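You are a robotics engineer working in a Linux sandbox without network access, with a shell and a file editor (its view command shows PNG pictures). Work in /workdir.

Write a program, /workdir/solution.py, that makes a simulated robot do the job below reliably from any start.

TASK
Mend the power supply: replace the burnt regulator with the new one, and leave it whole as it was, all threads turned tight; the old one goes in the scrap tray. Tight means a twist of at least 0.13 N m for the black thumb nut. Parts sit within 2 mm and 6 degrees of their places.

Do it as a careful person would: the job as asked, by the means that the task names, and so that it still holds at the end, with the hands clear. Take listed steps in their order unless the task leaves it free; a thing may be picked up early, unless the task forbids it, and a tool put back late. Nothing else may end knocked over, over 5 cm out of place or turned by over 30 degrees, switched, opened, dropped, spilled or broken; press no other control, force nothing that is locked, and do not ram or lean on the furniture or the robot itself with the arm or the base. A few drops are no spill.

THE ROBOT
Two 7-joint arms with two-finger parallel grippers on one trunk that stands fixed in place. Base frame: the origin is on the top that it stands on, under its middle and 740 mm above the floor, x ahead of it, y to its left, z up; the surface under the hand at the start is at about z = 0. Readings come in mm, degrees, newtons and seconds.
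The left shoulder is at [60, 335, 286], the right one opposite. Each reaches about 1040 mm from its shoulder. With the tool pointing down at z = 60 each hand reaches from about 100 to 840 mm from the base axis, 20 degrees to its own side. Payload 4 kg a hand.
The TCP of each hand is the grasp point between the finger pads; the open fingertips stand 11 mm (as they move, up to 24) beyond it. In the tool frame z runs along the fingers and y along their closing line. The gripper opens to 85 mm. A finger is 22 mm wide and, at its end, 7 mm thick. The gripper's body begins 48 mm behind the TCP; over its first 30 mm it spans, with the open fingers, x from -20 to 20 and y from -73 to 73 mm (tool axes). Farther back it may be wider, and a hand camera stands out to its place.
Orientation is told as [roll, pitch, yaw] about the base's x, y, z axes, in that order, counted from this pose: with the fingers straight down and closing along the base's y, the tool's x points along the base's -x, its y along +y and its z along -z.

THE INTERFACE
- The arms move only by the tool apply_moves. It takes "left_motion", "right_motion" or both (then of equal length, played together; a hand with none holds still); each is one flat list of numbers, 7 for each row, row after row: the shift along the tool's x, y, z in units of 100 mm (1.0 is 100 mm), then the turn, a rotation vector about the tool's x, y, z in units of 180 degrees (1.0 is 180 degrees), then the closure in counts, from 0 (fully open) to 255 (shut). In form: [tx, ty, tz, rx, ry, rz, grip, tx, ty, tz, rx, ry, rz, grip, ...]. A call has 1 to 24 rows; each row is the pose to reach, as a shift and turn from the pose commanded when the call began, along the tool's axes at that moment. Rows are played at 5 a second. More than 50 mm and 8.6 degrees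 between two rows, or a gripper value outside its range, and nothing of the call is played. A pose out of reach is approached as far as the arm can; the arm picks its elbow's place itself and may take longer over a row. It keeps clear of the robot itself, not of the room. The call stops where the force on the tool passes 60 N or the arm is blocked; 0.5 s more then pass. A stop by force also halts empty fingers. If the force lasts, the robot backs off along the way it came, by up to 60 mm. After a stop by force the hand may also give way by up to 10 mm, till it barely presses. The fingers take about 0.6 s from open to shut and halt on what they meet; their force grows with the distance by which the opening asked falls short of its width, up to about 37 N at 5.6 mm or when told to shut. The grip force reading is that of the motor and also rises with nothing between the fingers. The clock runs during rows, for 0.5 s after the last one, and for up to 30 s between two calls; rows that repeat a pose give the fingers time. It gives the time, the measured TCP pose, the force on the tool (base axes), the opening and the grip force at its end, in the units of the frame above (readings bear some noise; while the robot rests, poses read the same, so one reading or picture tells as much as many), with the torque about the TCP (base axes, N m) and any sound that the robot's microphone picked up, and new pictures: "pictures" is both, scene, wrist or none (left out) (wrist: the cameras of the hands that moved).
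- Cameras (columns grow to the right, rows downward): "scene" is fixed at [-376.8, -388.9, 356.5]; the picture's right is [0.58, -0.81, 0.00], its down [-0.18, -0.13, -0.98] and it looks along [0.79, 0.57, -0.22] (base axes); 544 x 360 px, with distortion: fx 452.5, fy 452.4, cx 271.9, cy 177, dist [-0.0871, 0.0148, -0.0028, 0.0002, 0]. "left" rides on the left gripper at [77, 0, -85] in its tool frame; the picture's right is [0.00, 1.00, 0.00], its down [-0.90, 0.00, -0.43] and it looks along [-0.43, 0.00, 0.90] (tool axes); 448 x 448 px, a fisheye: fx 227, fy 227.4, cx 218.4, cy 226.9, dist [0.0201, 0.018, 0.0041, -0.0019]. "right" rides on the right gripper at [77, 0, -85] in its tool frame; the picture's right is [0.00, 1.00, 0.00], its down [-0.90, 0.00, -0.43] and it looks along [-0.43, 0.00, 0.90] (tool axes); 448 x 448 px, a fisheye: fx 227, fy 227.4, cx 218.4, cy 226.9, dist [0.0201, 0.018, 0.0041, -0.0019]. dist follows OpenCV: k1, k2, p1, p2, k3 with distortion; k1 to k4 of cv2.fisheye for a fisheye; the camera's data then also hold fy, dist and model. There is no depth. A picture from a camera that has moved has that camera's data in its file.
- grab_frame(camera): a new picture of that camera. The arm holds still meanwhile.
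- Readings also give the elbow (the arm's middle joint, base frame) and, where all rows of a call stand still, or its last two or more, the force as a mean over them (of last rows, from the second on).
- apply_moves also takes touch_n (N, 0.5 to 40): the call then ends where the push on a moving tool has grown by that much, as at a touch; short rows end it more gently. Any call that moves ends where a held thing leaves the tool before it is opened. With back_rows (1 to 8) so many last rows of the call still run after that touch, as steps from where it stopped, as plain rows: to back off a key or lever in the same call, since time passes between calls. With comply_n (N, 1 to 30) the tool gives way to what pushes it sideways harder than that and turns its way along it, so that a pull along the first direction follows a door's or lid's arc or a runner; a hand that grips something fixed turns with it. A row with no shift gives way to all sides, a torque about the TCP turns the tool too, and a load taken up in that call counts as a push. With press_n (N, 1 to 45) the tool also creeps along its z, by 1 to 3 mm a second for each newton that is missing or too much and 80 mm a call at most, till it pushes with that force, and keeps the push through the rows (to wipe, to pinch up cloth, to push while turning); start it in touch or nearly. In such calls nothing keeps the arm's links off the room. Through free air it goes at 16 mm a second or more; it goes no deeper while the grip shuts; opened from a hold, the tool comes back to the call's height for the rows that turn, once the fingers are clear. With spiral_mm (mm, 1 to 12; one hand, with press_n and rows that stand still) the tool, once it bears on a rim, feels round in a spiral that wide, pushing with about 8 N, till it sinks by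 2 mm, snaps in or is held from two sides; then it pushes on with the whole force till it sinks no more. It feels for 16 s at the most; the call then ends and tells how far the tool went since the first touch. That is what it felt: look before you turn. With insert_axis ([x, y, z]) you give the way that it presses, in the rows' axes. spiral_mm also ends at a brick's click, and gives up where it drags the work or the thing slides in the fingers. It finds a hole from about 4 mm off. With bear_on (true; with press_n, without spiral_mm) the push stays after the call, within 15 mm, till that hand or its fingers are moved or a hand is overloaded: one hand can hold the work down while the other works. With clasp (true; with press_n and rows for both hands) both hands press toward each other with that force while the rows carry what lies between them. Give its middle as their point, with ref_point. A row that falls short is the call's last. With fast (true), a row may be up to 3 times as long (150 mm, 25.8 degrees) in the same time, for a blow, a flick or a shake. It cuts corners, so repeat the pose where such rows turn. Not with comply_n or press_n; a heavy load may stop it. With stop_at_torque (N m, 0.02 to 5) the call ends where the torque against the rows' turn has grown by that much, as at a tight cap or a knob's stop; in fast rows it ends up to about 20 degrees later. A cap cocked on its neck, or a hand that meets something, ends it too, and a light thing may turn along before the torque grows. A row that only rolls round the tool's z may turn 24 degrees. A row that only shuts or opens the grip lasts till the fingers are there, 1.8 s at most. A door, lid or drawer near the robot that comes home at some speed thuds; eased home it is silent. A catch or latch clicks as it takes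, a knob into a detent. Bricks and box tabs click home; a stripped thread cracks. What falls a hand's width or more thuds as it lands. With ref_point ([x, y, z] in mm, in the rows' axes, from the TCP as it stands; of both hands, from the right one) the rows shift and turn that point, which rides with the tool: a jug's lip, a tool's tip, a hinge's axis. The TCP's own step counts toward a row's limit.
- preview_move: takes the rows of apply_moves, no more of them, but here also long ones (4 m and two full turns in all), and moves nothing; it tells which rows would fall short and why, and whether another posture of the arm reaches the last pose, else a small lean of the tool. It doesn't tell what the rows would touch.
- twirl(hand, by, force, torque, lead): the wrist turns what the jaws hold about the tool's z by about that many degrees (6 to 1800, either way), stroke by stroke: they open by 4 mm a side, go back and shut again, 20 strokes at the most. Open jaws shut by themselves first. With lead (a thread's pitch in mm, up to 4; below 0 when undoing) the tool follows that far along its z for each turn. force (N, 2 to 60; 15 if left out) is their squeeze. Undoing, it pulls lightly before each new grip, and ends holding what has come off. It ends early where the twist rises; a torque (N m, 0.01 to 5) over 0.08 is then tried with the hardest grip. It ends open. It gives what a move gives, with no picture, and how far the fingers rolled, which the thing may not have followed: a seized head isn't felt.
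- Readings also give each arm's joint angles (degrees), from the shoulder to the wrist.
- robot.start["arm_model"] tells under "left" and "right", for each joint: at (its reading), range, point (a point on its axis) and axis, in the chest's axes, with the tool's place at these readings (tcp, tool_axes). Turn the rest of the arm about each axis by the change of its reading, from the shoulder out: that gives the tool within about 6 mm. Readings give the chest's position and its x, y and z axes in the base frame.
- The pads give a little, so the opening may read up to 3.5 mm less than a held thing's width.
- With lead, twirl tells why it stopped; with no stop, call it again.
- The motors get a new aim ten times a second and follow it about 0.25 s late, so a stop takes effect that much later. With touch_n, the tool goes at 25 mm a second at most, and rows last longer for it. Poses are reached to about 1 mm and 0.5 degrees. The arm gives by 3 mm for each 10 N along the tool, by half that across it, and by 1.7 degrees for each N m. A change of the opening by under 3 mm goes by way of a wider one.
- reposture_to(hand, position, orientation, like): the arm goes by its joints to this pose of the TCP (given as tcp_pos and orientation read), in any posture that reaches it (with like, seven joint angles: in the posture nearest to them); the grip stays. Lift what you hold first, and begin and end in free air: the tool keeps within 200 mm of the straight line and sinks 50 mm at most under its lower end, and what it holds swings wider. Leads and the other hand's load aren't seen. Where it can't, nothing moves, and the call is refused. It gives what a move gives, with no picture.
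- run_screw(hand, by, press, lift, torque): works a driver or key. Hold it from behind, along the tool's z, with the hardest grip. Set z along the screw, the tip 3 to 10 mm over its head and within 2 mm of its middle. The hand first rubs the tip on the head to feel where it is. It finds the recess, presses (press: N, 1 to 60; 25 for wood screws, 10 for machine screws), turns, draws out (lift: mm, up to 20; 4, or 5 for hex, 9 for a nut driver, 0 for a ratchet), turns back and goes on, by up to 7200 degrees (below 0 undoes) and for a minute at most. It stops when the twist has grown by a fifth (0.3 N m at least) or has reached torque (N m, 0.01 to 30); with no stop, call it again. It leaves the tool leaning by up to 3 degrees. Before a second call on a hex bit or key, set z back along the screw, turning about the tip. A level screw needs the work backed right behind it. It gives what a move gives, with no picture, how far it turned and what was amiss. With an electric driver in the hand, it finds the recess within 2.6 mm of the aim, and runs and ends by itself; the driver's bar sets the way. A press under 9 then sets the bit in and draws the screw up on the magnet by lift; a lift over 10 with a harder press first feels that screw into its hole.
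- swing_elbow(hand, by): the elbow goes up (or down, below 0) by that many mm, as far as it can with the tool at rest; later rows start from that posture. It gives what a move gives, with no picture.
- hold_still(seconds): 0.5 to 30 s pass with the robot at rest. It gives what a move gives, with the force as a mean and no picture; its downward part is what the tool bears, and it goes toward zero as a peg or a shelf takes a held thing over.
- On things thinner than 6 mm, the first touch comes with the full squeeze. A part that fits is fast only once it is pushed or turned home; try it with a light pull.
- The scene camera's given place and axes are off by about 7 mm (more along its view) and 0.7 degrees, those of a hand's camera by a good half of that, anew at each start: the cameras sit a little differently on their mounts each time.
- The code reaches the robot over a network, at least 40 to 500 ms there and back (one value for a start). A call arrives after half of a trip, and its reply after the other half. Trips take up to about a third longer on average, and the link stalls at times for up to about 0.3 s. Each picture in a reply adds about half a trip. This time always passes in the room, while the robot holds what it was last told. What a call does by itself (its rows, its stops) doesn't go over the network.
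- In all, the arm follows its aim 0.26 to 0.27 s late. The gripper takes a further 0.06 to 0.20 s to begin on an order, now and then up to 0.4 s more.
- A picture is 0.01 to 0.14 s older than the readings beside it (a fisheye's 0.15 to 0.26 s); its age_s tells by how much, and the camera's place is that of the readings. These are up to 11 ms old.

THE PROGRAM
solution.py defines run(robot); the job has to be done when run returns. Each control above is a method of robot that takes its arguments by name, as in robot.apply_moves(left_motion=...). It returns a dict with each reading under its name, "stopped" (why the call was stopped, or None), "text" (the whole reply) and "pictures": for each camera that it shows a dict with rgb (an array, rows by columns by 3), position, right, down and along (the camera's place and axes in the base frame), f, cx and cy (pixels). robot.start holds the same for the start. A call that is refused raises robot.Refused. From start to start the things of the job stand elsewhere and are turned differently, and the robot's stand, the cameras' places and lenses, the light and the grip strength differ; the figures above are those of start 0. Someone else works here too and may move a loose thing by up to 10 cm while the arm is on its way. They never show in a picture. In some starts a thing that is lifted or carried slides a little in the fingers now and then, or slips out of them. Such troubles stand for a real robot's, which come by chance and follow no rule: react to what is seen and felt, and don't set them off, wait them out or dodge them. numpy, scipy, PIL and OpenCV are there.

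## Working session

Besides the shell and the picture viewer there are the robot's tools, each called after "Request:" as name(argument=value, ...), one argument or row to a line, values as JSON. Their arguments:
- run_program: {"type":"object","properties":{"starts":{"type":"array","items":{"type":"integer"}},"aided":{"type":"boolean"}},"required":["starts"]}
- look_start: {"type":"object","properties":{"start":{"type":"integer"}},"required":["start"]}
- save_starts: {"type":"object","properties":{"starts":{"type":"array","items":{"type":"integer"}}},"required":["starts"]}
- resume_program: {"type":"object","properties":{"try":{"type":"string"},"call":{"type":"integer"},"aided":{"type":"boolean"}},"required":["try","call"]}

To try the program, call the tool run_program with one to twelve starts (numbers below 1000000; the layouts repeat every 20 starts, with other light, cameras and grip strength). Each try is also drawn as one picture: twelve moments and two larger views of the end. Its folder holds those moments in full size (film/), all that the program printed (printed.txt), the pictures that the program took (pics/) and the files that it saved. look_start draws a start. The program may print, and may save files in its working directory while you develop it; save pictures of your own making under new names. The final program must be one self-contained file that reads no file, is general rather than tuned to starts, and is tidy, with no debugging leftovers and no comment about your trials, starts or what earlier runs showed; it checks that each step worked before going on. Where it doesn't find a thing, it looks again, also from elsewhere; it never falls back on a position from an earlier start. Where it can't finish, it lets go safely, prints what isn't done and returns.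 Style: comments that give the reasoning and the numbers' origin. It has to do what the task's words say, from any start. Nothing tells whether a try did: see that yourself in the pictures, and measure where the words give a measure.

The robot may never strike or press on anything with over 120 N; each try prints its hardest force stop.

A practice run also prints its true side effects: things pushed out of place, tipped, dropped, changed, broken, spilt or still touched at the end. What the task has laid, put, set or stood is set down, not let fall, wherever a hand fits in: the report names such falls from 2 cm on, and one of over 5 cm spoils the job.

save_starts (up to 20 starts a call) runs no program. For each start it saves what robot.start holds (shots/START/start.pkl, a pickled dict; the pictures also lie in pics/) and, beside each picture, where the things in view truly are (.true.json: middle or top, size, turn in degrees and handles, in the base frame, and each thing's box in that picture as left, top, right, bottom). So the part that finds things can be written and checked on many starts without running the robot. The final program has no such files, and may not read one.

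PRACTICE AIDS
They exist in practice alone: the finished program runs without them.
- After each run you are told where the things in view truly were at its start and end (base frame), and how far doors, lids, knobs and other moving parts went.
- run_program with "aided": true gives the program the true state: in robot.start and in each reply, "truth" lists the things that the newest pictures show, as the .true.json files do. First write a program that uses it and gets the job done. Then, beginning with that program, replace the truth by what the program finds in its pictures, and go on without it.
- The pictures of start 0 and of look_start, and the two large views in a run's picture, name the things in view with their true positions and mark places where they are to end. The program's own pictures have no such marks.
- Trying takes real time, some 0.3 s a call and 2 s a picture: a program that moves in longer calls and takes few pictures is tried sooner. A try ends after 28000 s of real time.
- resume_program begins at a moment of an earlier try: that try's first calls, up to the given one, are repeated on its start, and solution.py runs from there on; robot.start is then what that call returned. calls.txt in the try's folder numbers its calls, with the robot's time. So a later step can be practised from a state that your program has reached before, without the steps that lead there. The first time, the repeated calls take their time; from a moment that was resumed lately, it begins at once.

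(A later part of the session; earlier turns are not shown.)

```bash
cd /workdir/dev; ls; wc -l p*.py; cat build.sh
```

```text
build.sh
ds.py
e1.py
e10.py
e11.py
e12.py
e13.py
e14.py
e15.py
e16.py
e17.py
e18.py
e19.py
e2.py
e20.py
e21.py
e3.py
e4.py
e5.py
e6.py
e7.py
e8.py
e9.py
ed.py
elb.py
fall.py
g1.py
g2.py
g3.py
g4.py
geo.py
hunts.py
lg.sh
lib0.py
lk.py
mont.py
p0_head.py
p1_vision.py
p2_things.py
p3_arm.py
p4_job.py
reg.py
rum.py
rum2.py
rum3.py
rum4.py
t1.py
t10.py
t11.py
t12.py
t2.py
t3.py
t4.py
t5.py
t6.py
t7.py
t8.py
t9.py
tools.py
x_boom.py
x_drop.py
x_drop2.py
x_nut.py
x_tight.py
z_debug.py
   19 p0_head.py
  367 p1_vision.py
  493 p2_things.py
  249 p3_arm.py
  608 p4_job.py
 1736 total
#!/bin/bash
# build.sh [final | extra python lines]
cd /workdir/dev
if [ "$1" = final ]; then cat p[0-4]_*.py > ../solution.py; else cat p[0-4]_*.py z_debug.py > ../solution.py; echo "$1" >> ../solution.py; fi
python3 -m py_compile ../solution.py && (python3 -m pyflakes ../solution.py 2>/dev/null | head); wc -l ../solution.py
```

```bash
cd /workdir/dev; cat p0_head.py p1_vision.py
```

```text
"""Mend the power supply: swap its burnt regulator for the new one and close it again.

The leaflet builds the supply in the order regulator, heat sink, fan, cover, two thumb nuts. The
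parts come off in the reverse order, wait on free spots of the bench, and go back the way round
they were. All seeing is done with the hand cameras: a thing is first picked out by its tint, then
a model of its edges is fitted to the picture. A held part is measured in the same picture as the
case, so neither a camera error nor a slide in the fingers spoils the aim. Every step is checked,
and is repeated from a fresh look if something has moved, slipped or is in the way.

Units are mm, degrees, N and N m.
"""

from collections import namedtuple
from itertools import product

import cv2
import numpy as np
from scipy import ndimage
from scipy.spatial.transform import Rotation
# --------------------------------------------------------------------------
# Poses: 4x4 matrices, mm and degrees
# --------------------------------------------------------------------------

TOOL_DOWN = np.diag([-1.0, 1.0, -1.0])  # tool axes at roll = pitch = yaw = 0


def pose(xyz=(0, 0, 0), yaw=0.0):
    """An upright frame at xyz, turned by yaw about the vertical."""
    c, s = np.cos(np.radians(yaw)), np.sin(np.radians(yaw))
    return np.array([[c, -s, 0, xyz[0]], [s, c, 0, xyz[1]], [0, 0, 1, xyz[2]], [0, 0, 0, 1.0]])


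def twist(v):
    """The pose for a shift v[:3] and a rotation vector v[3:]."""
    T = np.eye(4)
    T[:3, :3] = cv2.Rodrigues(np.radians(np.asarray(v[3:], float)))[0]
    T[:3, 3] = v[:3]
    return T


def untwist(T):
    return np.r_[T[:3, 3], Rotation.from_matrix(T[:3, :3]).as_rotvec(degrees=True)]


def inv(T):
    out = np.eye(4)
    out[:3, :3] = T[:3, :3].T
    out[:3, 3] = -T[:3, :3].T @ T[:3, 3]
    return out


def apply(T, points):
    return np.asarray(points, float) @ T[:3, :3].T + T[:3, 3]


def pitched(angle):
    return twist((0, 0, 0, 0, angle, 0))


def raised(T, dz):
    return pose((0, 0, dz)) @ T


def yaw_of(T):
    """Heading of a part or of the tool, taken from its y axis (both have it level)."""
    return float(np.degrees(np.arctan2(-T[0, 1], T[1, 1])))


def tilt_of(T):
    return float(np.degrees(np.arccos(np.clip(T[2, 2], -1, 1))))


def wrap(angle):
    return (angle + 180.0) % 360.0 - 180.0


def upright(T, z=0.0):
    """A thing at T, stood level at height z."""
    return pose((T[0, 3], T[1, 3], z), yaw_of(T))


def apart(A, B):
    """The level distance between two poses."""
    return float(np.linalg.norm(A[:2, 3] - B[:2, 3]))


def tool_pose(xyz, yaw):
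    """The tool pointing straight down."""
    T = pose(xyz, yaw)
    T[:3, :3] = T[:3, :3] @ TOOL_DOWN
    return T


def tip_reach(gap):
    """How far the fingertips stand beyond the TCP (measured by touching the table)."""
    return float(np.interp(gap, [0, 11, 25, 38.5, 52, 65, 85], [23.9, 24.3, 23.9, 22.7, 20.5, 17.7, 10.9]))


# --------------------------------------------------------------------------
# Shapes: what a camera can see of a thing
# --------------------------------------------------------------------------

UP, DOWN, OUT = (0.0, 0.0, 1.0), (0.0, 0.0, -1.0), None  # OUT stands for a side face's own normal
TOP, SIDE, BOTTOM = (UP, OUT), (OUT, OUT), (OUT, DOWN)  # the faces that meet at a level edge


class Shape:
    """Points along a thing's edges, and solid blocks that hide what lies behind them.

    Each point has the edge's direction, the normals of the faces to its left and right, and a
    shade: +1 if the left is the brighter side, -1 if the darker, 0 if that depends on the
    background. An edge shows if either face looks at the camera. A rounded or all-black one shows
    only as a skyline, when just one does; its shade is then that of the thing itself.
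    """

    def __init__(self):
        self.table = np.zeros((0, 14))
        self.blocks = np.zeros((0, 2, 3))

    def _add(self, points, along, faces, shade, skyline):
        columns = [np.broadcast_to(column, points.shape) for column in (points, along, *faces)]
        self.table = np.vstack([self.table, np.hstack(columns + [np.tile((shade, skyline), (len(points), 1))])])

    def line(self, a, b, faces=(UP, UP), shade=0, skyline=False, margin=2.0, step=3.0):
        a, b = np.array(a, float), np.array(b, float)
        length = np.linalg.norm(b - a)
        at = np.linspace(margin, length - margin, max(2, round((length - 2 * margin) / step) + 1))
        self._add(a + np.outer(at, b - a) / length, (b - a) / length, faces, shade, skyline)

    def rectangle(self, half_x, half_y, z, faces, **more):
        """Four level edges of a box, counter-clockwise."""
        corners = [(half_x, -half_y, z), (half_x, half_y, z), (-half_x, half_y, z), (-half_x, -half_y, z)]
        for i, out in enumerate([(1, 0, 0), (0, 1, 0), (-1, 0, 0), (0, -1, 0)]):
            self.line(corners[i], corners[(i + 1) % 4], [face or out for face in faces], **more)

    def uprights(self, half_x, half_y, z0, z1, **more):
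        """The four upright edges of a box, as skylines."""
        for x in (-1, 1):
            for y in (-1, 1):
                corner = (x * half_x, y * half_y)
                self.line((*corner, z0), (*corner, z1), [(x, 0, 0), (0, y, 0)], skyline=True, **more)

    def circle(self, x, y, z, radius, faces=(UP, UP), shade=0, skyline=False):
        """A level circle, counter-clockwise."""
        at = np.linspace(0, 2 * np.pi, max(8, round(np.pi * radius)), endpoint=False)
        out = np.stack([np.cos(at), np.sin(at), 0 * at], 1)
        self._add((x, y, z) + radius * out, np.cross(UP, out), [face or out for face in faces], shade, skyline)

    def flank(self, radius, z0, z1):
        """The two straight skylines of a cylinder, from whichever side it is seen."""
        outs = [pose(yaw=yaw)[:3, 0] for yaw in range(0, 361, 15)]
        for a, b in zip(outs, outs[1:]):
            self.line(radius * b + (0, 0, z0), radius * b + (0, 0, z1), (a, b), skyline=True)

    def block(self, half_x, half_y, z0, z1, x=0.0, y=0.0):
        self.blocks = np.vstack([self.blocks, [[[x - half_x, y - half_y, z0], [x + half_x, y + half_y, z1]]]])

    def holds(self, points):
        """Whether any of the points is in a block, or within a millimetre of one."""
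        return any(np.all((points > low - 1) & (points < high + 1), -1).any() for low, high in self.blocks)

    def join(self, other, offset):
        self.table = np.vstack([self.table, other.table + np.r_[offset, np.zeros(11)]])
        self.blocks = np.vstack([self.blocks, other.blocks + offset])


def facing(table, eye):
    """Which of a shape's edge points are turned to an eye (or to each of several), and their shades."""
    to_eye = eye[..., None, :] - table[:, :3]
    to_eye /= np.linalg.norm(to_eye, axis=-1, keepdims=True)
    along, left, right = (np.einsum("...ij,ij->...i", to_eye, table[:, i:i + 3]) for i in (3, 6, 9))
    left, right, skyline = left > 0.12, right > 0.12, table[:, 13] > 0  # under 7 degrees, a face is too thin
    shown = np.where(skyline, left ^ right, left | right) & (np.abs(along) < 0.88)  # seen end on, an edge is a dot
    return shown, np.where(skyline & right, -1, 1) * table[:, 12]


def hand_shape(gap):
    """The gripper as blocks in the tool frame: pads, the links behind them, and the body."""
    shape, tip = Shape(), tip_reach(gap)
    for side in (-1, 1):
        shape.block(12.5, 8, tip - 45, tip + 1, y=side * (gap / 2 + 7))
        shape.block(14, 25, tip - 70, tip - 40, y=side * (gap / 2 + 24))
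        shape.block(21, 25, -100, tip - 50, y=side * (gap / 2 + 22))
    shape.block(22, 50, -100, tip - 60 - 0.3 * (85 - gap))
    return shape


# --------------------------------------------------------------------------
# Pictures and fitting shapes to them
# --------------------------------------------------------------------------

class View:
    """One picture of a hand's fisheye camera.

    mount is the camera's calibrated correction of its given place, shared by all its pictures.
    hiders maps the hand and the things on the table to (shape, pose): they can hide an edge.
    mat is the colour of the bench mat to this camera, against which all tints are judged.
    """

    def __init__(self, picture, mount, hiders, mat=None):
        self.rgb = picture["rgb"].astype(np.float32)
        self.given = np.eye(4)
        axes = np.array([picture["right"], picture["down"], picture["along"]], float).T
        self.given[:3, :3] = Rotation.from_matrix(axes).as_matrix()
        self.given[:3, 3] = picture["position"]
        self.focal = np.array([picture["f"], picture["fy"]], float)
        self.centre = np.array([picture["cx"], picture["cy"]], float)
        self.dist = np.array(picture["dist"], float)
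        self.mount, self.hiders = mount, hiders
        self.mat = self._commonest_green() if mat is None else mat

    def _commonest_green(self):
        rgb = self.rgb.reshape(-1, 3)
        return np.median(rgb[(rgb[:, 1] > 1.15 * rgb[:, 0]) & (rgb[:, 1] > rgb[:, 2]) & (rgb[:, 1] > 50)], axis=0)

    def camera(self):
        return self.given @ twist(self.mount)

    def pixels(self, points):
        """Pixels of points in the camera's frame (OpenCV's fisheye model)."""
        r = np.hypot(points[..., 0], points[..., 1]) + 1e-9
        angle = np.minimum(np.arctan2(r, points[..., 2]), 1.5)
        k, a2 = self.dist, angle * angle
        bent = angle * (1 + a2 * (k[0] + a2 * (k[1] + a2 * (k[2] + a2 * k[3]))))
        return points[..., :2] * (bent / r)[..., None] * self.focal + self.centre

    def project(self, points):
        return self.pixels(apply(inv(self.camera()), points))

    def sees(self, points, but=None, also=()):
        """Which base-frame points lie in the lens's round image and behind no hider (but one)."""
        px = self.project(points)
        seen = np.all((px > 6) & (px < np.array(self.rgb.shape[1::-1]) - 7), -1)
        seen &= np.linalg.norm(px - self.centre, axis=-1) < 1.08 * self.focal[0]
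        eye = self.camera()[:3, 3]
        for shape, T in [hider for key, hider in self.hiders.items() if key is not but] + list(also):
            start = apply(inv(T), eye)
            ray = (apply(inv(T), points[seen]) - start + 1e-9).T.copy()
            hidden = np.zeros(ray.shape[1], bool)
            for low, high in shape.blocks:
                a, b = (low - start)[:, None] / ray, (high - start)[:, None] / ray
                enter, leave = np.minimum(a, b).max(0), np.maximum(a, b).min(0)
                hidden |= (enter < leave) & (leave > 0) & (enter < 0.99)
            seen[seen] = ~hidden
        return seen

    def colours(self, px):
        flat = np.float32(px).reshape(-1, 1, 2)
        rgb = [cv2.remap(self.rgb, some, None, cv2.INTER_CUBIC, borderMode=cv2.BORDER_REPLICATE)
               for some in np.array_split(flat, len(flat) // 30000 + 1)]  # remap's own limit
        return np.concatenate(rgb).reshape(px.shape[:-1] + (3,))

    def has_tint(self, points, tint):
        """Which points show a tint. Log ratios to the mat cancel the camera's gain and cast.

        Grey things have about 0.4 more red against green than the mat, and the tray has 2 more.
        Shadow dims the mat by up to 0.9. The blue cover counts as dark, like its slots and handle.
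        """
        ratio = np.log((np.maximum(self.colours(self.project(points)), 0) + 6) / (self.mat + 6))
        light = ratio[..., 1]
        red, blue = ratio[..., 0] - light, ratio[..., 2] - light
        mat = (np.hypot(red, blue) < 0.19) & (light > -1.0)
        return {
            "mat": mat,
            "solid": ~mat,
            "green": red < 0.15,
            "red": red > 0.95,
            "pale": (red > 0.19) & (red < 0.8) & (light > -0.55),
            "dark": ~mat & (red < 0.95) & ((light < -0.55) | (blue > red + 0.15)),
        }[tint]

    def edge_distances(self, things):
        """For each of eight directions, how far each pixel is from a colour step that way
        (of a tenth or more) that none of the known things accounts for."""
        smooth = cv2.GaussianBlur(np.log(self.rgb + 25), None, 0.7)
        dx, dy = (np.int16(500 * cv2.Sobel(smooth, -1, *order)) for order in ((1, 0), (0, 1)))
        edge = cv2.Canny(dx, dy, 100, 200, L2gradient=True)
        doubled = np.angle(((dx + 1j * dy) ** 2).sum(2), deg=True)  # so that opposite steps count as alike
        for thing in things:
            table = self.visible_edges(thing, thing.pose)
            dashes = self.project(apply(thing.pose, table[:, None, :3] + table[:, None, 3:6] * [[-2], [2]]))
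            cv2.polylines(edge, np.int32(np.round(dashes)), False, 0, thickness=2)
        return np.stack([ndimage.distance_transform_edt((edge == 0) | (np.abs(wrap(doubled - way)) > 45))
                         for way in range(0, 360, 45)])

    def visible_edges(self, thing, T):
        shown, shade = facing(thing.shape.table, apply(inv(T), self.camera()[:3, 3]))
        table = np.c_[thing.shape.table[:, :6], shade][shown]
        return table[self.sees(apply(T, table[:, :3]), but=thing, also=[(thing.shape, T)])]


class Edges:
    """For each visible edge point of a thing, the picture's colour steps within reach px of it."""

    KEEP = 4  # candidates for each point

    def __init__(self, view, thing, T, reach):
        table = view.visible_edges(thing, T)
        self.view, self.points = view, table[:, :3]
        self.px = view.project(apply(T, self.points))
        along = view.project(apply(T, self.points + 0.2 * table[:, 3:6])) - self.px
        along /= np.linalg.norm(along, axis=1, keepdims=True) + 1e-9
        self.normal = np.stack([along[:, 1], -along[:, 0]], 1)  # to the edge's left
        # The shapes are true to about 0.6 mm, which close by is more than the picture's 0.9 px.
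        distance = np.linalg.norm(T[:3, 3] + (0, 0, thing.size[2] / 2) - view.camera()[:3, 3])
        self.slack = max(0.9, 0.6 * view.focal[0] / distance)
        self.offset = self.strength = np.zeros((0, self.KEEP))
        if not len(table):
            return
        at = np.arange(-reach - 1.5, reach + 1.6, 0.5)
        across = self.px[:, None] + at[None, :, None] * self.normal[:, None]
        profile = sum(view.colours(across + k * along[:, None]) for k in (-1, 0, 1)) / 3
        step = profile[:, 2:] - profile[:, :-2]
        size = np.linalg.norm(step, axis=2)
        size[step.sum(2) * table[:, 6:] < 0] = 0
        left, mid, right = size[:, :-2], size[:, 1:-1], size[:, 2:]
        # Steps are weighed against the brightness around them, so that shadow does not hide them.
        contrast = mid / (profile[:, 2:-2].mean(2) + 25)
        contrast[(mid < left) | (mid <= right) | (contrast < 0.05)] = 0
        exact = at[2:-2] + 0.25 * (left - right) / np.minimum(left - 2 * mid + right, -1e-6)
        best = np.argsort(-contrast, axis=1)[:, :self.KEEP]
        self.offset = np.take_along_axis(exact, best, 1)
        self.strength = np.minimum(np.take_along_axis(contrast, best, 1) / 0.25, 1)

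    def place(self, T, camera):
        """Where the points fall along their normals if the thing is at T."""
        return ((self.view.pixels(apply(inv(camera) @ T, self.points)) - self.px) * self.normal).sum(1)

    def match(self, placed, scale):
        """Each point's miss against its likeliest candidate, and a robust weight for it."""
        miss = self.offset - placed[:, None]
        weight = self.strength / (1 + (miss / scale) ** 2) ** 2
        best = weight.argmax(1)[:, None]
        return np.take_along_axis(miss, best, 1)[:, 0], np.take_along_axis(weight, best, 1)[:, 0]


# A fitted pose; the share of the visible edge points that lie on a clear colour step; their number;
# and their mean weight, which tells near misses from hits.
Fit = namedtuple("Fit", "pose score count closeness")

FLAT = (30, 30, 0, 0, 0, 30)  # a thing that stands on a known level: x, y and yaw are free
ROUGH = (30, 30, 6, 1, 1, 30)  # the same, to a camera whose place is not calibrated yet
SLID = (0, 0, 6, 0, 0, 0)
FREE = (3, 3, 3, 10, 10, 10)
MOUNT_SPREAD = (4, 4, 4, 0.5, 0.5, 0.5)  # a little over the stated error of a hand camera's place


def fit(views, thing, T, spread=FLAT, reaches=(5, 2.5), calibrate=False):
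    """Move a thing's shape from the pose T until its edges lie on the pictures' colour steps.

    spread tells how far the thing may plausibly be from T, along and about its own axes (0 holds
    that axis). With calibrate, the camera's mount is fitted too, and changed in place.
    """
    mount = views[0].mount
    spread = np.r_[spread, MOUNT_SPREAD if calibrate else np.zeros(6)]
    free = np.flatnonzero(spread)
    x = np.r_[np.zeros(6), mount]

    def placed(x):
        at, on_hand = T @ twist(x[:6]), twist(x[6:])
        return [e.place(at, e.view.given @ on_hand) for e in edges]

    for reach in reaches:
        edges = [Edges(view, thing, T @ twist(x[:6]), reach) for view in views]
        now = placed(x)
        nudged = [np.concatenate(placed(x + 0.01 * np.eye(12)[i])) for i in free]
        slopes = (np.stack(nudged, 1) - np.concatenate(now)[:, None]) / 0.01
        for scale in np.geomspace(0.8 * reach, 0.2 * reach + 0.2, 6):
            miss, weight = map(np.concatenate, zip(*[e.match(p, scale) for e, p in zip(edges, now)]))
            normal = slopes.T @ (slopes * weight[:, None]) + np.diag(spread[free] ** -2.0)
            x[free] += np.linalg.solve(normal, slopes.T @ (weight * miss) - x[free] / spread[free] ** 2)
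            now = placed(x)
        mount[:] = x[6:]
    weight = np.concatenate([e.match(p, e.slack)[1] for e, p in zip(edges, now)])
    enough = max(len(weight), 30)
    return Fit(T @ twist(x[:6]), (weight > 0.3).sum() / enough, len(weight), weight.sum() / enough)


def best_fit(view, thing, T, spread, drops=(0,)):
    """Fit from several starts, because rows of fins and slots also match when shifted.
    Of fits that are about as good, the one nearest to T wins."""
    shifts = [(0, 0)] + [(-4, 0), (4, 0)] * (spread[0] > 1) + [(0, -4), (0, 4)] * (spread[1] > 1)
    starts = [T @ pose((*shift, -drop)) for drop in drops for shift in shifts]
    best = max((fit([view], thing, start, spread) for start in starts),
               key=lambda found: found.score - 0.01 * np.linalg.norm(untwist(inv(T) @ found.pose)))
    return fit([view], thing, best.pose, spread, reaches=(2.5,))
```

```bash
cd /workdir/dev; cat p2_things.py
```

```text
# --------------------------------------------------------------------------
# The things of the job. Sizes were measured by fitting edges to close pictures from several
# sides. A thing's origin is under its middle; all parts sit in the case with its x along theirs.
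# --------------------------------------------------------------------------


RING = np.array([pose(yaw=yaw)[:2, 0] for yaw in range(0, 360, 10)])


class Thing:
    """size: half length, half width, height. patch: a prism of one tint by which it is picked out,
    as (tint, half length, half width, lower z, upper z). It looks alike when turned by symmetry."""

    symmetry = 180
    sure = 0.62  # true fits score 0.7 and more, chance ones seldom over 0.55
    lost = False  # it has fallen or lies askew; pose is where it was last known to be

    def __init__(self):
        self.pose = None
        self.shape = Shape()
        self.outline(self.shape)

    def recognise(self, view, T):
        """The pose of a fitted look-alike if it is this thing, turned as near as may be to its last."""
        turn = 0 if self.pose is None else wrap(yaw_of(self.pose) - yaw_of(T))
        return T @ pose(yaw=self.symmetry * round(turn / self.symmetry))


PLAY = 14  # the fingers open this much wider than a part

# Two faces that the fingers can close on: the turn of their line from the part's y, their distance,
# their half length and z range, and whether the part can stand on edge with that line level.
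Hold = namedtuple("Hold", "yaw width half low high stands", defaults=[True])

# The tool's pose in a part's frame and the width between the fingers. A plain grip suits the case.
# rest is how the part can be set down with it: upright, on edge, or still upside down.
Grip = namedtuple("Grip", "pose width plain rest", defaults=[True, np.eye(4)])

# The hand can lean so far with its camera down and up before it touches the bench: a quarter turn.
LEANS = (-30, 60)


def hand_points(grip):
    """The hand's underside (tool frame), with the fingers anywhere between open and on the part."""
    near, far, tip = grip.width / 2 + 1.5, min(grip.width + PLAY, 85) / 2 + 8, tip_reach(grip.width)
    slabs = [(-11, 11, near, far, tip), (-11, 11, near, far, tip - 15), (-14, 14, far, far + 22, -15),
             (-20, 20, 0, 73, -48), (60, 100, 0, 25, -70)]  # fingers, their links, the body, the camera
    if not grip.plain:
        slabs += [(-48, 48, 0, 48, z) for z in range(-110, -340, -45)]  # the wrist
    return np.array([(x, side * y, z) for x0, x1, y0, y1, z in slabs
                     for x in np.linspace(x0, x1, 5) for y in np.linspace(y0, y1, 3) for side in (-1, 1)])


class Part(Thing):
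    """seat: its place in the case. lead: how far above the seat it meets its guides. tips: the
    height of the fingertips in a plain grip. badge: the radius and tint of a ring that only its top shows."""

    play_in_hand = (6, 0.5, 6, 0, 0, 0.3)  # the pads hold its y, and one picture tells a small tilt poorly
    seated = False
    stand_off = 0  # held, it hides what lies below it from the camera unless the hand stands so far back
    tint, badge = "solid", None

    def body(self):
        """Points all through the box that it fills."""
        return np.mgrid[-1:1:9j, -1:1:5j, 0:1:3j].reshape(3, -1).T * self.size

    def middle(self):
        return apply(self.pose, (0, 0, self.size[2] / 2))

    def turns(self):
        return range(0, 360, 180 if self.symmetry >= 90 else 45)

    def plain_grips(self):
        """Only the first hold, from straight above, leaves the hand room in the case."""
        yaw, width = self.holds[0][:2]
        return [Grip(tool_pose((0, 0, self.tips + tip_reach(width)), yaw + turn), width) for turn in self.turns()]

    def other_grips(self, quarters):
        """Grips that get it away from a neighbour or right it. It can be set down with them so many
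        quarter turns from upright. For each side that the hand can come from, the firmest are first."""
        for hold, turn, lean in product(self.holds, self.turns(), (0, 30, *LEANS)):
            middle = pose((0, 0, (hold.low + hold.high) / 2), hold.yaw + turn)
            rest = middle @ pitched(-90 * quarters) @ inv(middle)
            rest = raised(rest, -apply(rest, self.body())[:, 2].min())
            way = pitched(90 * quarters + lean)
            # A big face is taken 12 mm within the side or corner that is nearest to the hand.
            aim = np.clip(2 * way[:3, 2], -1, 1) * np.maximum([hold.half - 12, 0, (hold.high - hold.low) / 2 - 12], 0)
            tools = [middle @ pose(aim) @ way @ tool_pose((aside, 0, tip_reach(hold.width) - depth), 0)
                     for depth in (8, 5, 2, -1, -4) for aside in (0, -7, 7)]
            if hold.stands or quarters % 2 == 0:
                grips = [Grip(tool, hold.width, False, rest) for tool in tools]
                yield (grip for grip in grips if not self.shape.holds(apply(grip.pose, hand_points(grip))))

    def right_way(self, views, T):
        """T, or T turned over if the badge says so: the outline alone fits either way up."""
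        if not self.badge:
            return T
        radius, tint = self.badge
        votes = 0
        for view in views:
            eye = apply(inv(T), view.camera()[:3, 3])
            up = eye[2] / np.linalg.norm(eye)
            ring = apply(T, np.c_[radius * RING, np.full(len(RING), self.size[2] * (up > 0))])
            votes += up * (view.sees(ring) * (view.has_tint(ring, tint) - 0.5)).sum()
        return T if votes >= 0 else self.turned_over(T)

    def turned_over(self, T):
        return T @ pose((0, 0, self.size[2])) @ pitched(180)

    def look_alikes(self, T):
        return [T]


class Nut(Part):
    size, patch, symmetry = (11.5, 11.5, 12), ("solid", 10, 10, 4, 11), 1
    lead, tips, holds, tint = 7, 2.5, [Hold(0, 22, 0, 4, 12)], "dark"
    play_in_hand = SLID  # it is too small for its size to tell its distance
    risen, tries = 0.0, 0  # how far it is up its stud, and how often it has been set on it

    def __init__(self, name, x):
        super().__init__()
        self.name, self.seat = name, (x, 0, 103)

    def outline(self, shape):
        shape.circle(0, 0, 11.3, 11, TOP, skyline=True)
        shape.circle(0, 0, 3.8, 11, BOTTOM, skyline=True)
        shape.flank(11, 3.8, 12)
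        shape.flank(6, 0, 3.8)  # the collar that it stands on
        shape.circle(0, 0, 12, 2.2, shade=-1)
        shape.circle(0, 0, 0, 2.2, (DOWN, DOWN), shade=1)
        shape.block(7.5, 7.5, 1, 11)

    def look_alikes(self, T):
        """It is spun so that its y is level. Turned over, only its rim is a little lower."""
        T = T @ pose(yaw=np.degrees(np.arctan2(T[2, 1], T[2, 0])))
        return [T, self.turned_over(T)]


class Cover(Part):
    name, size, patch = "cover", (66, 38, 72), ("dark", 66, 38, 3, 54)
    seat, lead, tips, tint = (0, 0, 48), 12, 57.5, "dark"
    holds = [Hold(90, 12, 22, 57, 72), Hold(0, 76, 66, 0, 55)]  # its handle, its long walls
    play_in_hand = (0.5, 6, 6, 5, 0, 0.3)  # it can swing, which moves its foot far
    stand_off = 70

    def outline(self, shape):
        shape.rectangle(65.9, 37.9, 55, TOP, step=4)
        shape.rectangle(65.9, 37.9, 0, BOTTOM, step=4)
        shape.uprights(65.9, 37.9, 0, 55, step=6)
        shape.rectangle(6.1, 23.7, 69, TOP, shade=-1, skyline=True, margin=4)  # the handle
        for side in (-1, 1):
            for x in side * np.array([12, 18, 24, 30]):  # the air slots
                shape.line((x + 1.46, -20, 55), (x + 1.46, 20, 55), shade=-1, step=9)
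                shape.line((x - 1.46, 20, 55), (x - 1.46, -20, 55), shade=-1, step=9)
        shape.block(65, 37, 0.5, 54.5)
        shape.block(5, 22, 55, 70)


class Fan(Part):
    name, size, patch, symmetry = "fan", (25, 25, 15), ("solid", 25, 25, 1, 14), 90
    seat, lead, tips, badge = (0, 0, 83), 7, 3, (6.5, "green")
    holds = [Hold(0, 50, 25, 0, 15), Hold(90, 50, 25, 0, 15)]

    def outline(self, shape):
        shape.rectangle(24.9, 24.9, 15, TOP, margin=5)
        shape.rectangle(24.9, 24.9, 0, BOTTOM, margin=5)
        shape.uprights(24.2, 24.2, 0, 15)
        for z, face, shade in ((15, UP, 1), (0, DOWN, -1)):
            shape.circle(0, 0, z, 9.6, (face, face), shade)  # the hub
            for x, y in ((-20, -20), (-20, 20), (20, -20), (20, 20)):
                shape.circle(x, y, z, 1.8, (face, face), -shade)
        shape.block(24, 24, 0.5, 14.5)


class Sink(Part):
    name, size, patch = "heat sink", (39, 25, 28), ("solid", 39, 25, 0, 5)
    seat, lead, tips = (0, 0, 62), 13, 3
    holds = [Hold(0, 50, 25, 0, 20, stands=False), Hold(90, 50, 25, 8, 20), Hold(90, 78, 25, 0, 5)]

    def outline(self, shape):
        for side in (-1, 1):
            shape.line((39 * side, -25, 5.3), (39 * side, 25, 5.3), (UP, (side, 0, 0)), margin=4, step=2)
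            shape.circle(32 * side, 0, 5.3, 2.7, SIDE, shade=-1)
            shape.circle(32 * side, 0, 0, 2.7, (DOWN, DOWN), shade=1)
            shape.line((-22, 25 * side, 20), (22, 25 * side, 20), (UP, (0, side, 0)), skyline=True, step=4)
            for end in (-1, 1):
                shape.line((27 * end, 25 * side, 5.3), (36 * end, 25 * side, 5.3), (UP, (0, side, 0)), margin=0)
        shape.rectangle(39, 25, 0, BOTTOM, skyline=True, step=4)
        shape.uprights(25, 25, 6, 20)
        for x in range(-24, 25, 4):  # the fins' tops
            shape.line((x + 1, -12, 20.3), (x + 1, 12, 20.3), shade=1, margin=0, step=24)
            shape.line((x - 1, 12, 20.3), (x - 1, -12, 20.3), shade=1, margin=0, step=24)
        shape.block(38.5, 24.5, 0.5, 4.5)
        shape.block(24.5, 24.5, 4, 20)


class Regulator(Part):
    size, patch = (20, 18, 14), ("pale", 20, 18, 14, 14)
    seat, lead, tips, badge = (0, 0, 48), 6, 6.8, (15, "pale")  # the tips clear the socket's 5.6 mm rim
    holds = [Hold(0, 36, 20, 0, 14), Hold(90, 40, 18, 0, 14)]

    def __init__(self, burnt):
        super().__init__()
        self.name, self.burnt = "burnt regulator" if burnt else "new regulator", burnt

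    def outline(self, shape):
        shape.rectangle(19.9, 17.9, 13.7, TOP, skyline=True, margin=3, step=2)
        shape.rectangle(19.9, 17.9, 12, SIDE, shade=1, margin=3, step=2)  # where the lid meets the black body
        shape.rectangle(20, 17.5, 0, BOTTOM, margin=4, step=4)
        shape.uprights(19.6, 17.4, 0, 12)
        shape.block(19.5, 17, 0.5, 13.5)

    def recognise(self, view, T):
        """The burnt one has a brown stain. The new one's bold line of print lies on its +y side."""
        x, y = np.meshgrid(np.arange(-13.0, 14), np.arange(-13.0, 14))
        rgb = view.colours(view.project(apply(T, np.dstack([x, y, 0 * x + 14])))) + 6
        brown = np.log(rgb[..., 0] / rgb[..., 2])
        if (np.percentile(brown, 90) - np.percentile(brown, 10) > 0.3) != self.burnt:
            return None
        if self.burnt:
            return super().recognise(view, T)
        grey = rgb.mean(2)
        ink = 1 - grey / ndimage.grey_closing(grey, size=(11, 11))
        return T if ink[np.abs(y - 5) < 4].mean() > ink[np.abs(y + 5) < 4].mean() else T @ pose(yaw=180)


class Tray(Thing):
    name, size, patch = "scrap tray", (60, 50, 26), ("red", 59, 49, 3, 25)
    floor = 4
    sure = 0.4  # its rim is faint, but its tint is unmistakable

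    def outline(self, shape):
        shape.rectangle(59.6, 49.2, 25, TOP, margin=12, step=4)
        shape.block(58, 48, 0, self.floor - 0.5)
        for side in (-1, 1):
            shape.block(1, 48, 0, 23, x=57 * side)
            shape.block(58, 1, 0, 23, y=47 * side)

    def contains(self, part):
        return part.pose is not None and np.all(np.abs(apply(inv(self.pose), part.middle())) < (50, 40, 26))


class Case(Thing):
    """The case with the parts that are seated in it; their poses follow its own."""

    name, size = "power supply", (86, 68, 120)

    def __init__(self, parts):
        self.parts, self.pose = parts, None
        self.rebuild()

    def rebuild(self):
        self.shape = shape = Shape()
        shape.block(84, 54, 0, 46.5)
        shape.block(35, 6, 15, 32, x=37, y=-62)  # the knob and the terminals
        shape.block(22, 20, 46, 52)  # the socket
        shape.rectangle(85.9, 55.9, 45.3, TOP, skyline=True, margin=10, step=5)
        for side in (-1, 1):
            rail = (62.6 * side, -33 * side, 61), (62.6 * side, 33 * side, 61)
            shape.line(*rail, (UP, (side, 0, 0)), shade=-1, skyline=True)
            shape.line((56 * side, 33.8 * side, 48.7), (-56 * side, 33.8 * side, 48.7), shade=-1, step=4)  # the board
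            shape.circle(52 * side, 0, 110, 1.7, TOP, shade=1, skyline=True)  # a stud's tip
            shape.block(1.5, 1.5, 48, 108, x=52 * side)
            shape.block(1.5, 1.5, 48, 73, x=32 * side)  # a post for the heat sink
            shape.block(1.2, 35, 46, 59, x=61.3 * side)
            for y in (-22, 22):  # the capacitors' bright tops
                shape.circle(49.5 * side, y, 67.2, 5, shade=1)
                shape.block(4.5, 4.5, 48, 66, x=49.5 * side, y=y)
        inside = [part for part in self.parts if part.seated]
        for part in inside:
            shape.join(part.shape, part.seat)
        closed = any(isinstance(part, Cover) for part in inside)
        self.patch = ("dark", 66, 38, 51, 102) if closed else ("solid", 86, 56, 3, 45)

    def seat_of(self, part):
        return self.pose @ pose(part.seat)

    def find_front(self, views):
        """Turn the pose so that the knob and the two terminals stick out at -y, as they do."""
        def controls_seen(T):
            hits = 0
            for x, tint in ((14, "dark"), (48, "red"), (66, "dark")):
                points = apply(T, [(x + dx, y, 24) for dx in (-2, 0, 2) for y in (-60, -62, -64)])
                hits += sum((view.has_tint(points, tint) & view.sees(points, self, [(self.shape, T)])).sum() for view in views)
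            return hits

        self.pose = max((self.pose, self.pose @ pose(yaw=180)), key=controls_seen)


# --------------------------------------------------------------------------
# The bench: finding things on it, and room for the hand and for parts
# --------------------------------------------------------------------------

CELL = 3.0
CORNER = np.array([-120.0, -640.0])  # the mapped part of the bench spans what the arms can work on
CELLS = np.stack(np.meshgrid(np.arange(CORNER[0], 640, CELL), np.arange(CORNER[1], 640, CELL), indexing="ij"), -1)


def cells_at(z):
    return np.dstack([CELLS, np.full(CELLS.shape[:2], float(z))])


def cell_of(points):
    """The index of the cell under each point."""
    return tuple(np.clip(np.round((points[..., i] - CORNER[i]) / CELL).astype(int), 0, CELLS.shape[i] - 1) for i in (0, 1))


def heights(things):
    """How high the things stand over each cell. Their blocks are a little smaller than they are."""
    height = np.zeros(CELLS.shape[:2])
    for thing in things:
        local = apply(inv(thing.pose), cells_at(0))[..., :2]
        for low, high in thing.shape.blocks:
            inside = np.all((local > low[:2] - 2) & (local < high[:2] + 2), -1)
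            height = np.maximum(height, inside * (thing.pose[2, 3] + high[2] + 0.5))
    return height


def search(view, thing, count=4):
    """The likeliest upright poses of a thing: where a patch of its size and tint has a border of another.

    A prism's footprint is what shows its tint both at its lower and at its upper level.
    """
    tint, half_x, half_y, *levels = thing.patch
    shown = np.minimum(*[view.sees(points, but=thing) * (2.0 * view.has_tint(points, tint) - 1)
                         for points in map(cells_at, levels)])
    span = int((np.hypot(half_x, half_y) + 9) / CELL)
    x, y = CELL * np.mgrid[-span:span + 1, -span:span + 1]
    yaws = np.arange(0, thing.symmetry, 7.5)
    scores = []
    for yaw in np.radians(yaws):
        out = np.maximum(np.abs(x * np.cos(yaw) + y * np.sin(yaw)) - half_x, np.abs(y * np.cos(yaw) - x * np.sin(yaw)) - half_y)
        inside, border = out < -1, (out > 2) & (out < 9)
        scores.append(cv2.filter2D(shown, -1, (inside / inside.sum() - border / border.sum()) / 2))
    score, best_yaw = np.max(scores, 0), yaws[np.argmax(scores, 0)]
    poses = []
    while len(poses) < count and score.max() > 0.5:
        cell = np.unravel_index(score.argmax(), score.shape)
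        poses.append(pose((*CELLS[cell], 0), best_yaw[cell]))
        score[np.linalg.norm(CELLS - CELLS[cell], axis=-1) < half_x + half_y] = 0
    return poses


def on_mat(view, thing, T):
    """Whether a fair share of the thing's surroundings is mat, unlike those of the leaflet's drawings."""
    ring = apply(upright(T), np.c_[(np.hypot(*thing.size[:2]) + 10) * RING, np.zeros(len(RING))])
    return view.has_tint(ring, "mat").mean() > 0.25


class Bench:
    """Where the mat was bare when last seen. What is neither bare nor a known thing counts as tall."""

    def __init__(self):
        self.bare = np.zeros(CELLS.shape[:2], bool)

    def update(self, view):
        points, eye = cells_at(0), view.camera()[:3, 3]
        steep = np.linalg.norm(CELLS - eye[:2], axis=-1) < 1.5 * eye[2]  # flatter rays land too vaguely
        seen = view.sees(points) & steep
        self.bare[seen] = view.has_tint(points, "mat")[seen]

    def footprints(self, things):
        """The height of each thing's box, and what else is not bare, beyond their blur and shadows."""
        height, unknown = np.zeros(self.bare.shape), ~self.bare
        for thing in things:
            out = (np.abs(apply(inv(upright(thing.pose)), cells_at(0))[..., :2]) - thing.size[:2]).max(-1)
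            height = np.maximum(height, thing.size[2] * (out < 0))
            unknown &= out > 15 + 0.3 * thing.size[2]
        return height, ndimage.binary_opening(unknown, iterations=2, border_value=1)

    def room(self, things):
        """A function that tells how far points are, on the level, from anything that reaches up to them."""
        height, unknown = self.footprints(things)
        levels = np.array([0, 32, 80, 125])  # above the bench, the low parts, the cover and the case
        distance = np.stack([CELL * ndimage.distance_transform_edt(~unknown & (height <= level)) for level in levels])
        return lambda points: distance[(np.maximum(np.searchsorted(levels, points[..., 2]) - 1, 0), *cell_of(points))]


class Hunt:
    """The search for a fallen part, which may lie any way up, on the mat or on another thing.

    Many poses are drawn where the pictures show the part's tint. Each is laid on what is under it and
    climbs toward the pictures' edges, first blurred and then sharp, while the worse ones are dropped.
    The poses are kept as rotations and middles.
    """

    # For each stage: the blur in mm, the poses kept, their steps, and how much they have to differ.
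    STAGES = [(5, 3000, 15, 0.5), (3.5, 1000, 25, 0.7), (2.2, 300, 40, 1), (1.2, 100, 40, 1.5)]

    def __init__(self, views, part, things, bench):
        self.views, self.part, self.random = views, part, np.random.default_rng(0)
        self.middle, self.radius = np.array([0, 0, part.size[2] / 2]), np.hypot(*part.size[:2])
        self.table = np.float32(self.random.permutation(part.shape.table)[:120] - np.r_[self.middle, np.zeros(11)])
        self.distances = [view.edge_distances(things) for view in views]
        height = heights(things)
        # The part's edges cannot be in a thing, and something within 12 mm of them has to bear it.
        self.floor, self.support = ndimage.minimum_filter(height, 2), ndimage.maximum_filter(height, 9)
        self.cells = CELLS[ndimage.binary_dilation(~bench.footprints(things)[1], iterations=8)]

    def settle(self, turns, middles):
        points = self.table[:, :3] @ np.float32(turns).transpose(0, 2, 1)
        under = cell_of(points + np.float32(middles[:, None]))
        low, high = ((height[under] - points[..., 2]).max(1) for height in (self.floor, self.support))
        return np.c_[middles[:, :2], np.clip(middles[:, 2], low - 1, high + 1)]

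    def draw(self, count):
        """Most of the poses are near where the part fell, and with one of its six sides down."""
        places = np.c_[np.repeat(self.cells, 8, 0), np.zeros(8 * len(self.cells))]
        places[:, 2] = self.random.uniform(self.floor[cell_of(places)], self.support[cell_of(places)] + self.radius)
        seen = np.array([view.sees(places) for view in self.views])
        shown = (seen & [view.has_tint(places, self.part.tint) for view in self.views]).sum(0)
        likely = (shown >= np.maximum(0.7 * seen.sum(0), 2)) + 1e-9
        likely /= 50 ** 2 + ((places[:, :2] - self.part.pose[:2, 3]) ** 2).sum(1)
        middles = self.random.choice(places, count, p=likely / likely.sum()) + self.random.uniform(-1.5, 1.5, (count, 3))
        middles[::2, 2] = 0  # these settle as low as they can
        sides = np.array([(0, 0, 0)] * 4 + [(180, 0, 0)] * 2 + [(90, 0, 0), (-90, 0, 0), (0, 90, 0), (0, -90, 0)])
        turns = Rotation.identity(count)
        for turn in (self.random.choice(sides, count), self.random.uniform(0, 360, (count, 1)) * UP,
                     self.random.normal(size=(count, 3)) * self.random.choice([2, 10, 30], (count, 1))):
            turns = Rotation.from_rotvec(turn, degrees=True) * turns
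        return turns.as_matrix(), middles

    def merit(self, turns, middles, gains):
        total = np.zeros(len(middles))
        for view, gain in zip(self.views, gains):
            to_camera = inv(view.camera())
            R, origin = np.float32(to_camera[:3, :3] @ turns), np.float32(apply(to_camera, middles))
            shown, _ = facing(self.table, -np.einsum("nji,nj->ni", R, origin))
            which, point = np.nonzero(shown)
            at, along = ((R @ self.table[:, i:i + 3].T)[which, :, point] for i in (0, 3))
            px, ahead = view.pixels(at + origin[which]), view.pixels(at + origin[which] + along)
            way = np.round(np.arctan2(*((ahead - px) * (1, -1)).T) * 8 / np.pi).astype(int) % 8
            column, row = np.clip(np.round(px).astype(int), 0, np.array(gain.shape[:0:-1]) - 1).T
            merit = np.bincount(which, gain[way, row, column], len(middles)) - 8 * ~view.has_tint(middles, self.part.tint)
            total += merit * view.sees(middles + self.middle)
        return total

    def candidates(self, count=24):
        def rated(turns, middles):
            batches = [slice(first, first + 1000) for first in range(0, len(turns), 1000)]
            middles = np.vstack([self.settle(turns[some], middles[some]) for some in batches])
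            return turns, middles, np.concatenate([self.merit(turns[some], middles[some], gains) for some in batches])

        def best(keep, grain):
            order = np.argsort(-merits)
            kinds = np.round(np.c_[8 * middles / self.radius, 4 * turns[:, :, 2]][order] / grain)
            kept = order[np.sort(np.unique(kinds, axis=0, return_index=True)[1])[:keep]]
            return turns[kept], middles[kept], merits[kept]

        turns, middles = self.draw(100000)
        for blur, keep, steps, grain in self.STAGES:
            blur, gains = max(blur * min(self.radius / 35, 1), 1.2), []
            for view, distance in zip(self.views, self.distances):
                width = blur * view.focal[0] / (view.camera()[2, 3] - 30)
                near = np.exp(-0.5 * (distance / width) ** 2)
                # An edge counts for less in clutter, and a point with none counts against the pose.
                gains.append(near - 0.8 * ndimage.gaussian_filter(near, (0, 8 + 2 * width, 8 + 2 * width)) - 0.15)
            turns, middles, merits = rated(turns, middles)
            turns, middles, merits = best(keep, grain)
            for _ in range(steps):
                step = blur * self.random.normal(size=(len(turns), 6)) * self.random.uniform(0.2, 1, (len(turns), 1))
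                tried = rated(Rotation.from_rotvec(step[:, 3:] / self.radius).as_matrix() @ turns, middles + step[:, :3])
                better = tried[2] > merits
                turns[better], middles[better], merits[better] = (values[better] for values in tried)
        for turn, middle, _ in zip(*best(count, 3)):
            yield np.vstack([np.c_[turn, middle - turn @ self.middle], (0, 0, 0, 1)])

    def laid_flat(self, T):
        """A fit near T with one of the part's six sides flat on what is under its middle."""
        up = np.trunc(T[2, :3] / np.abs(T[2, :3]).max())
        flat, middle = np.eye(4), apply(T, self.middle)
        flat[:3, :3] = Rotation.align_vectors([UP], [T[:3, :3] @ up])[0].as_matrix() @ T[:3, :3]
        flat[:3, 3] = middle - flat[:3, :3] @ self.middle
        flat = raised(flat, self.floor[cell_of(middle)] - apply(flat, self.part.body())[:, 2].min())
        return fit(self.views, self.part, flat, np.r_[3 * (1 - np.abs(up)), 10 * np.abs(up)])

    def result(self):
        """The best of the candidates after a fine fit, if it still lies on something, or else None.
        A small part's tilt is hard to see, so it is taken to lie flat if that fits nearly as well."""
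        def lies(found):
            middle = apply(found.pose, [self.middle])
            return abs(self.settle(found.pose[None, :3, :3], middle) - middle).max() < 2

        starts = (self.part.right_way(self.views, T) for T in self.candidates())
        fits = filter(lies, (fit(self.views, self.part, T, FREE, reaches=(3, 2.5)) for T in starts))
        best = max(fits, key=lambda found: (found.score - 0.45) * found.count, default=None)  # 0.45 is chance
        if best is None:
            return None
        alike = self.part.look_alikes(best.pose)
        flat = max(map(self.laid_flat, alike), key=lambda found: found.closeness)
        return flat if flat.score > best.score - 0.1 else best._replace(pose=alike[0])
```

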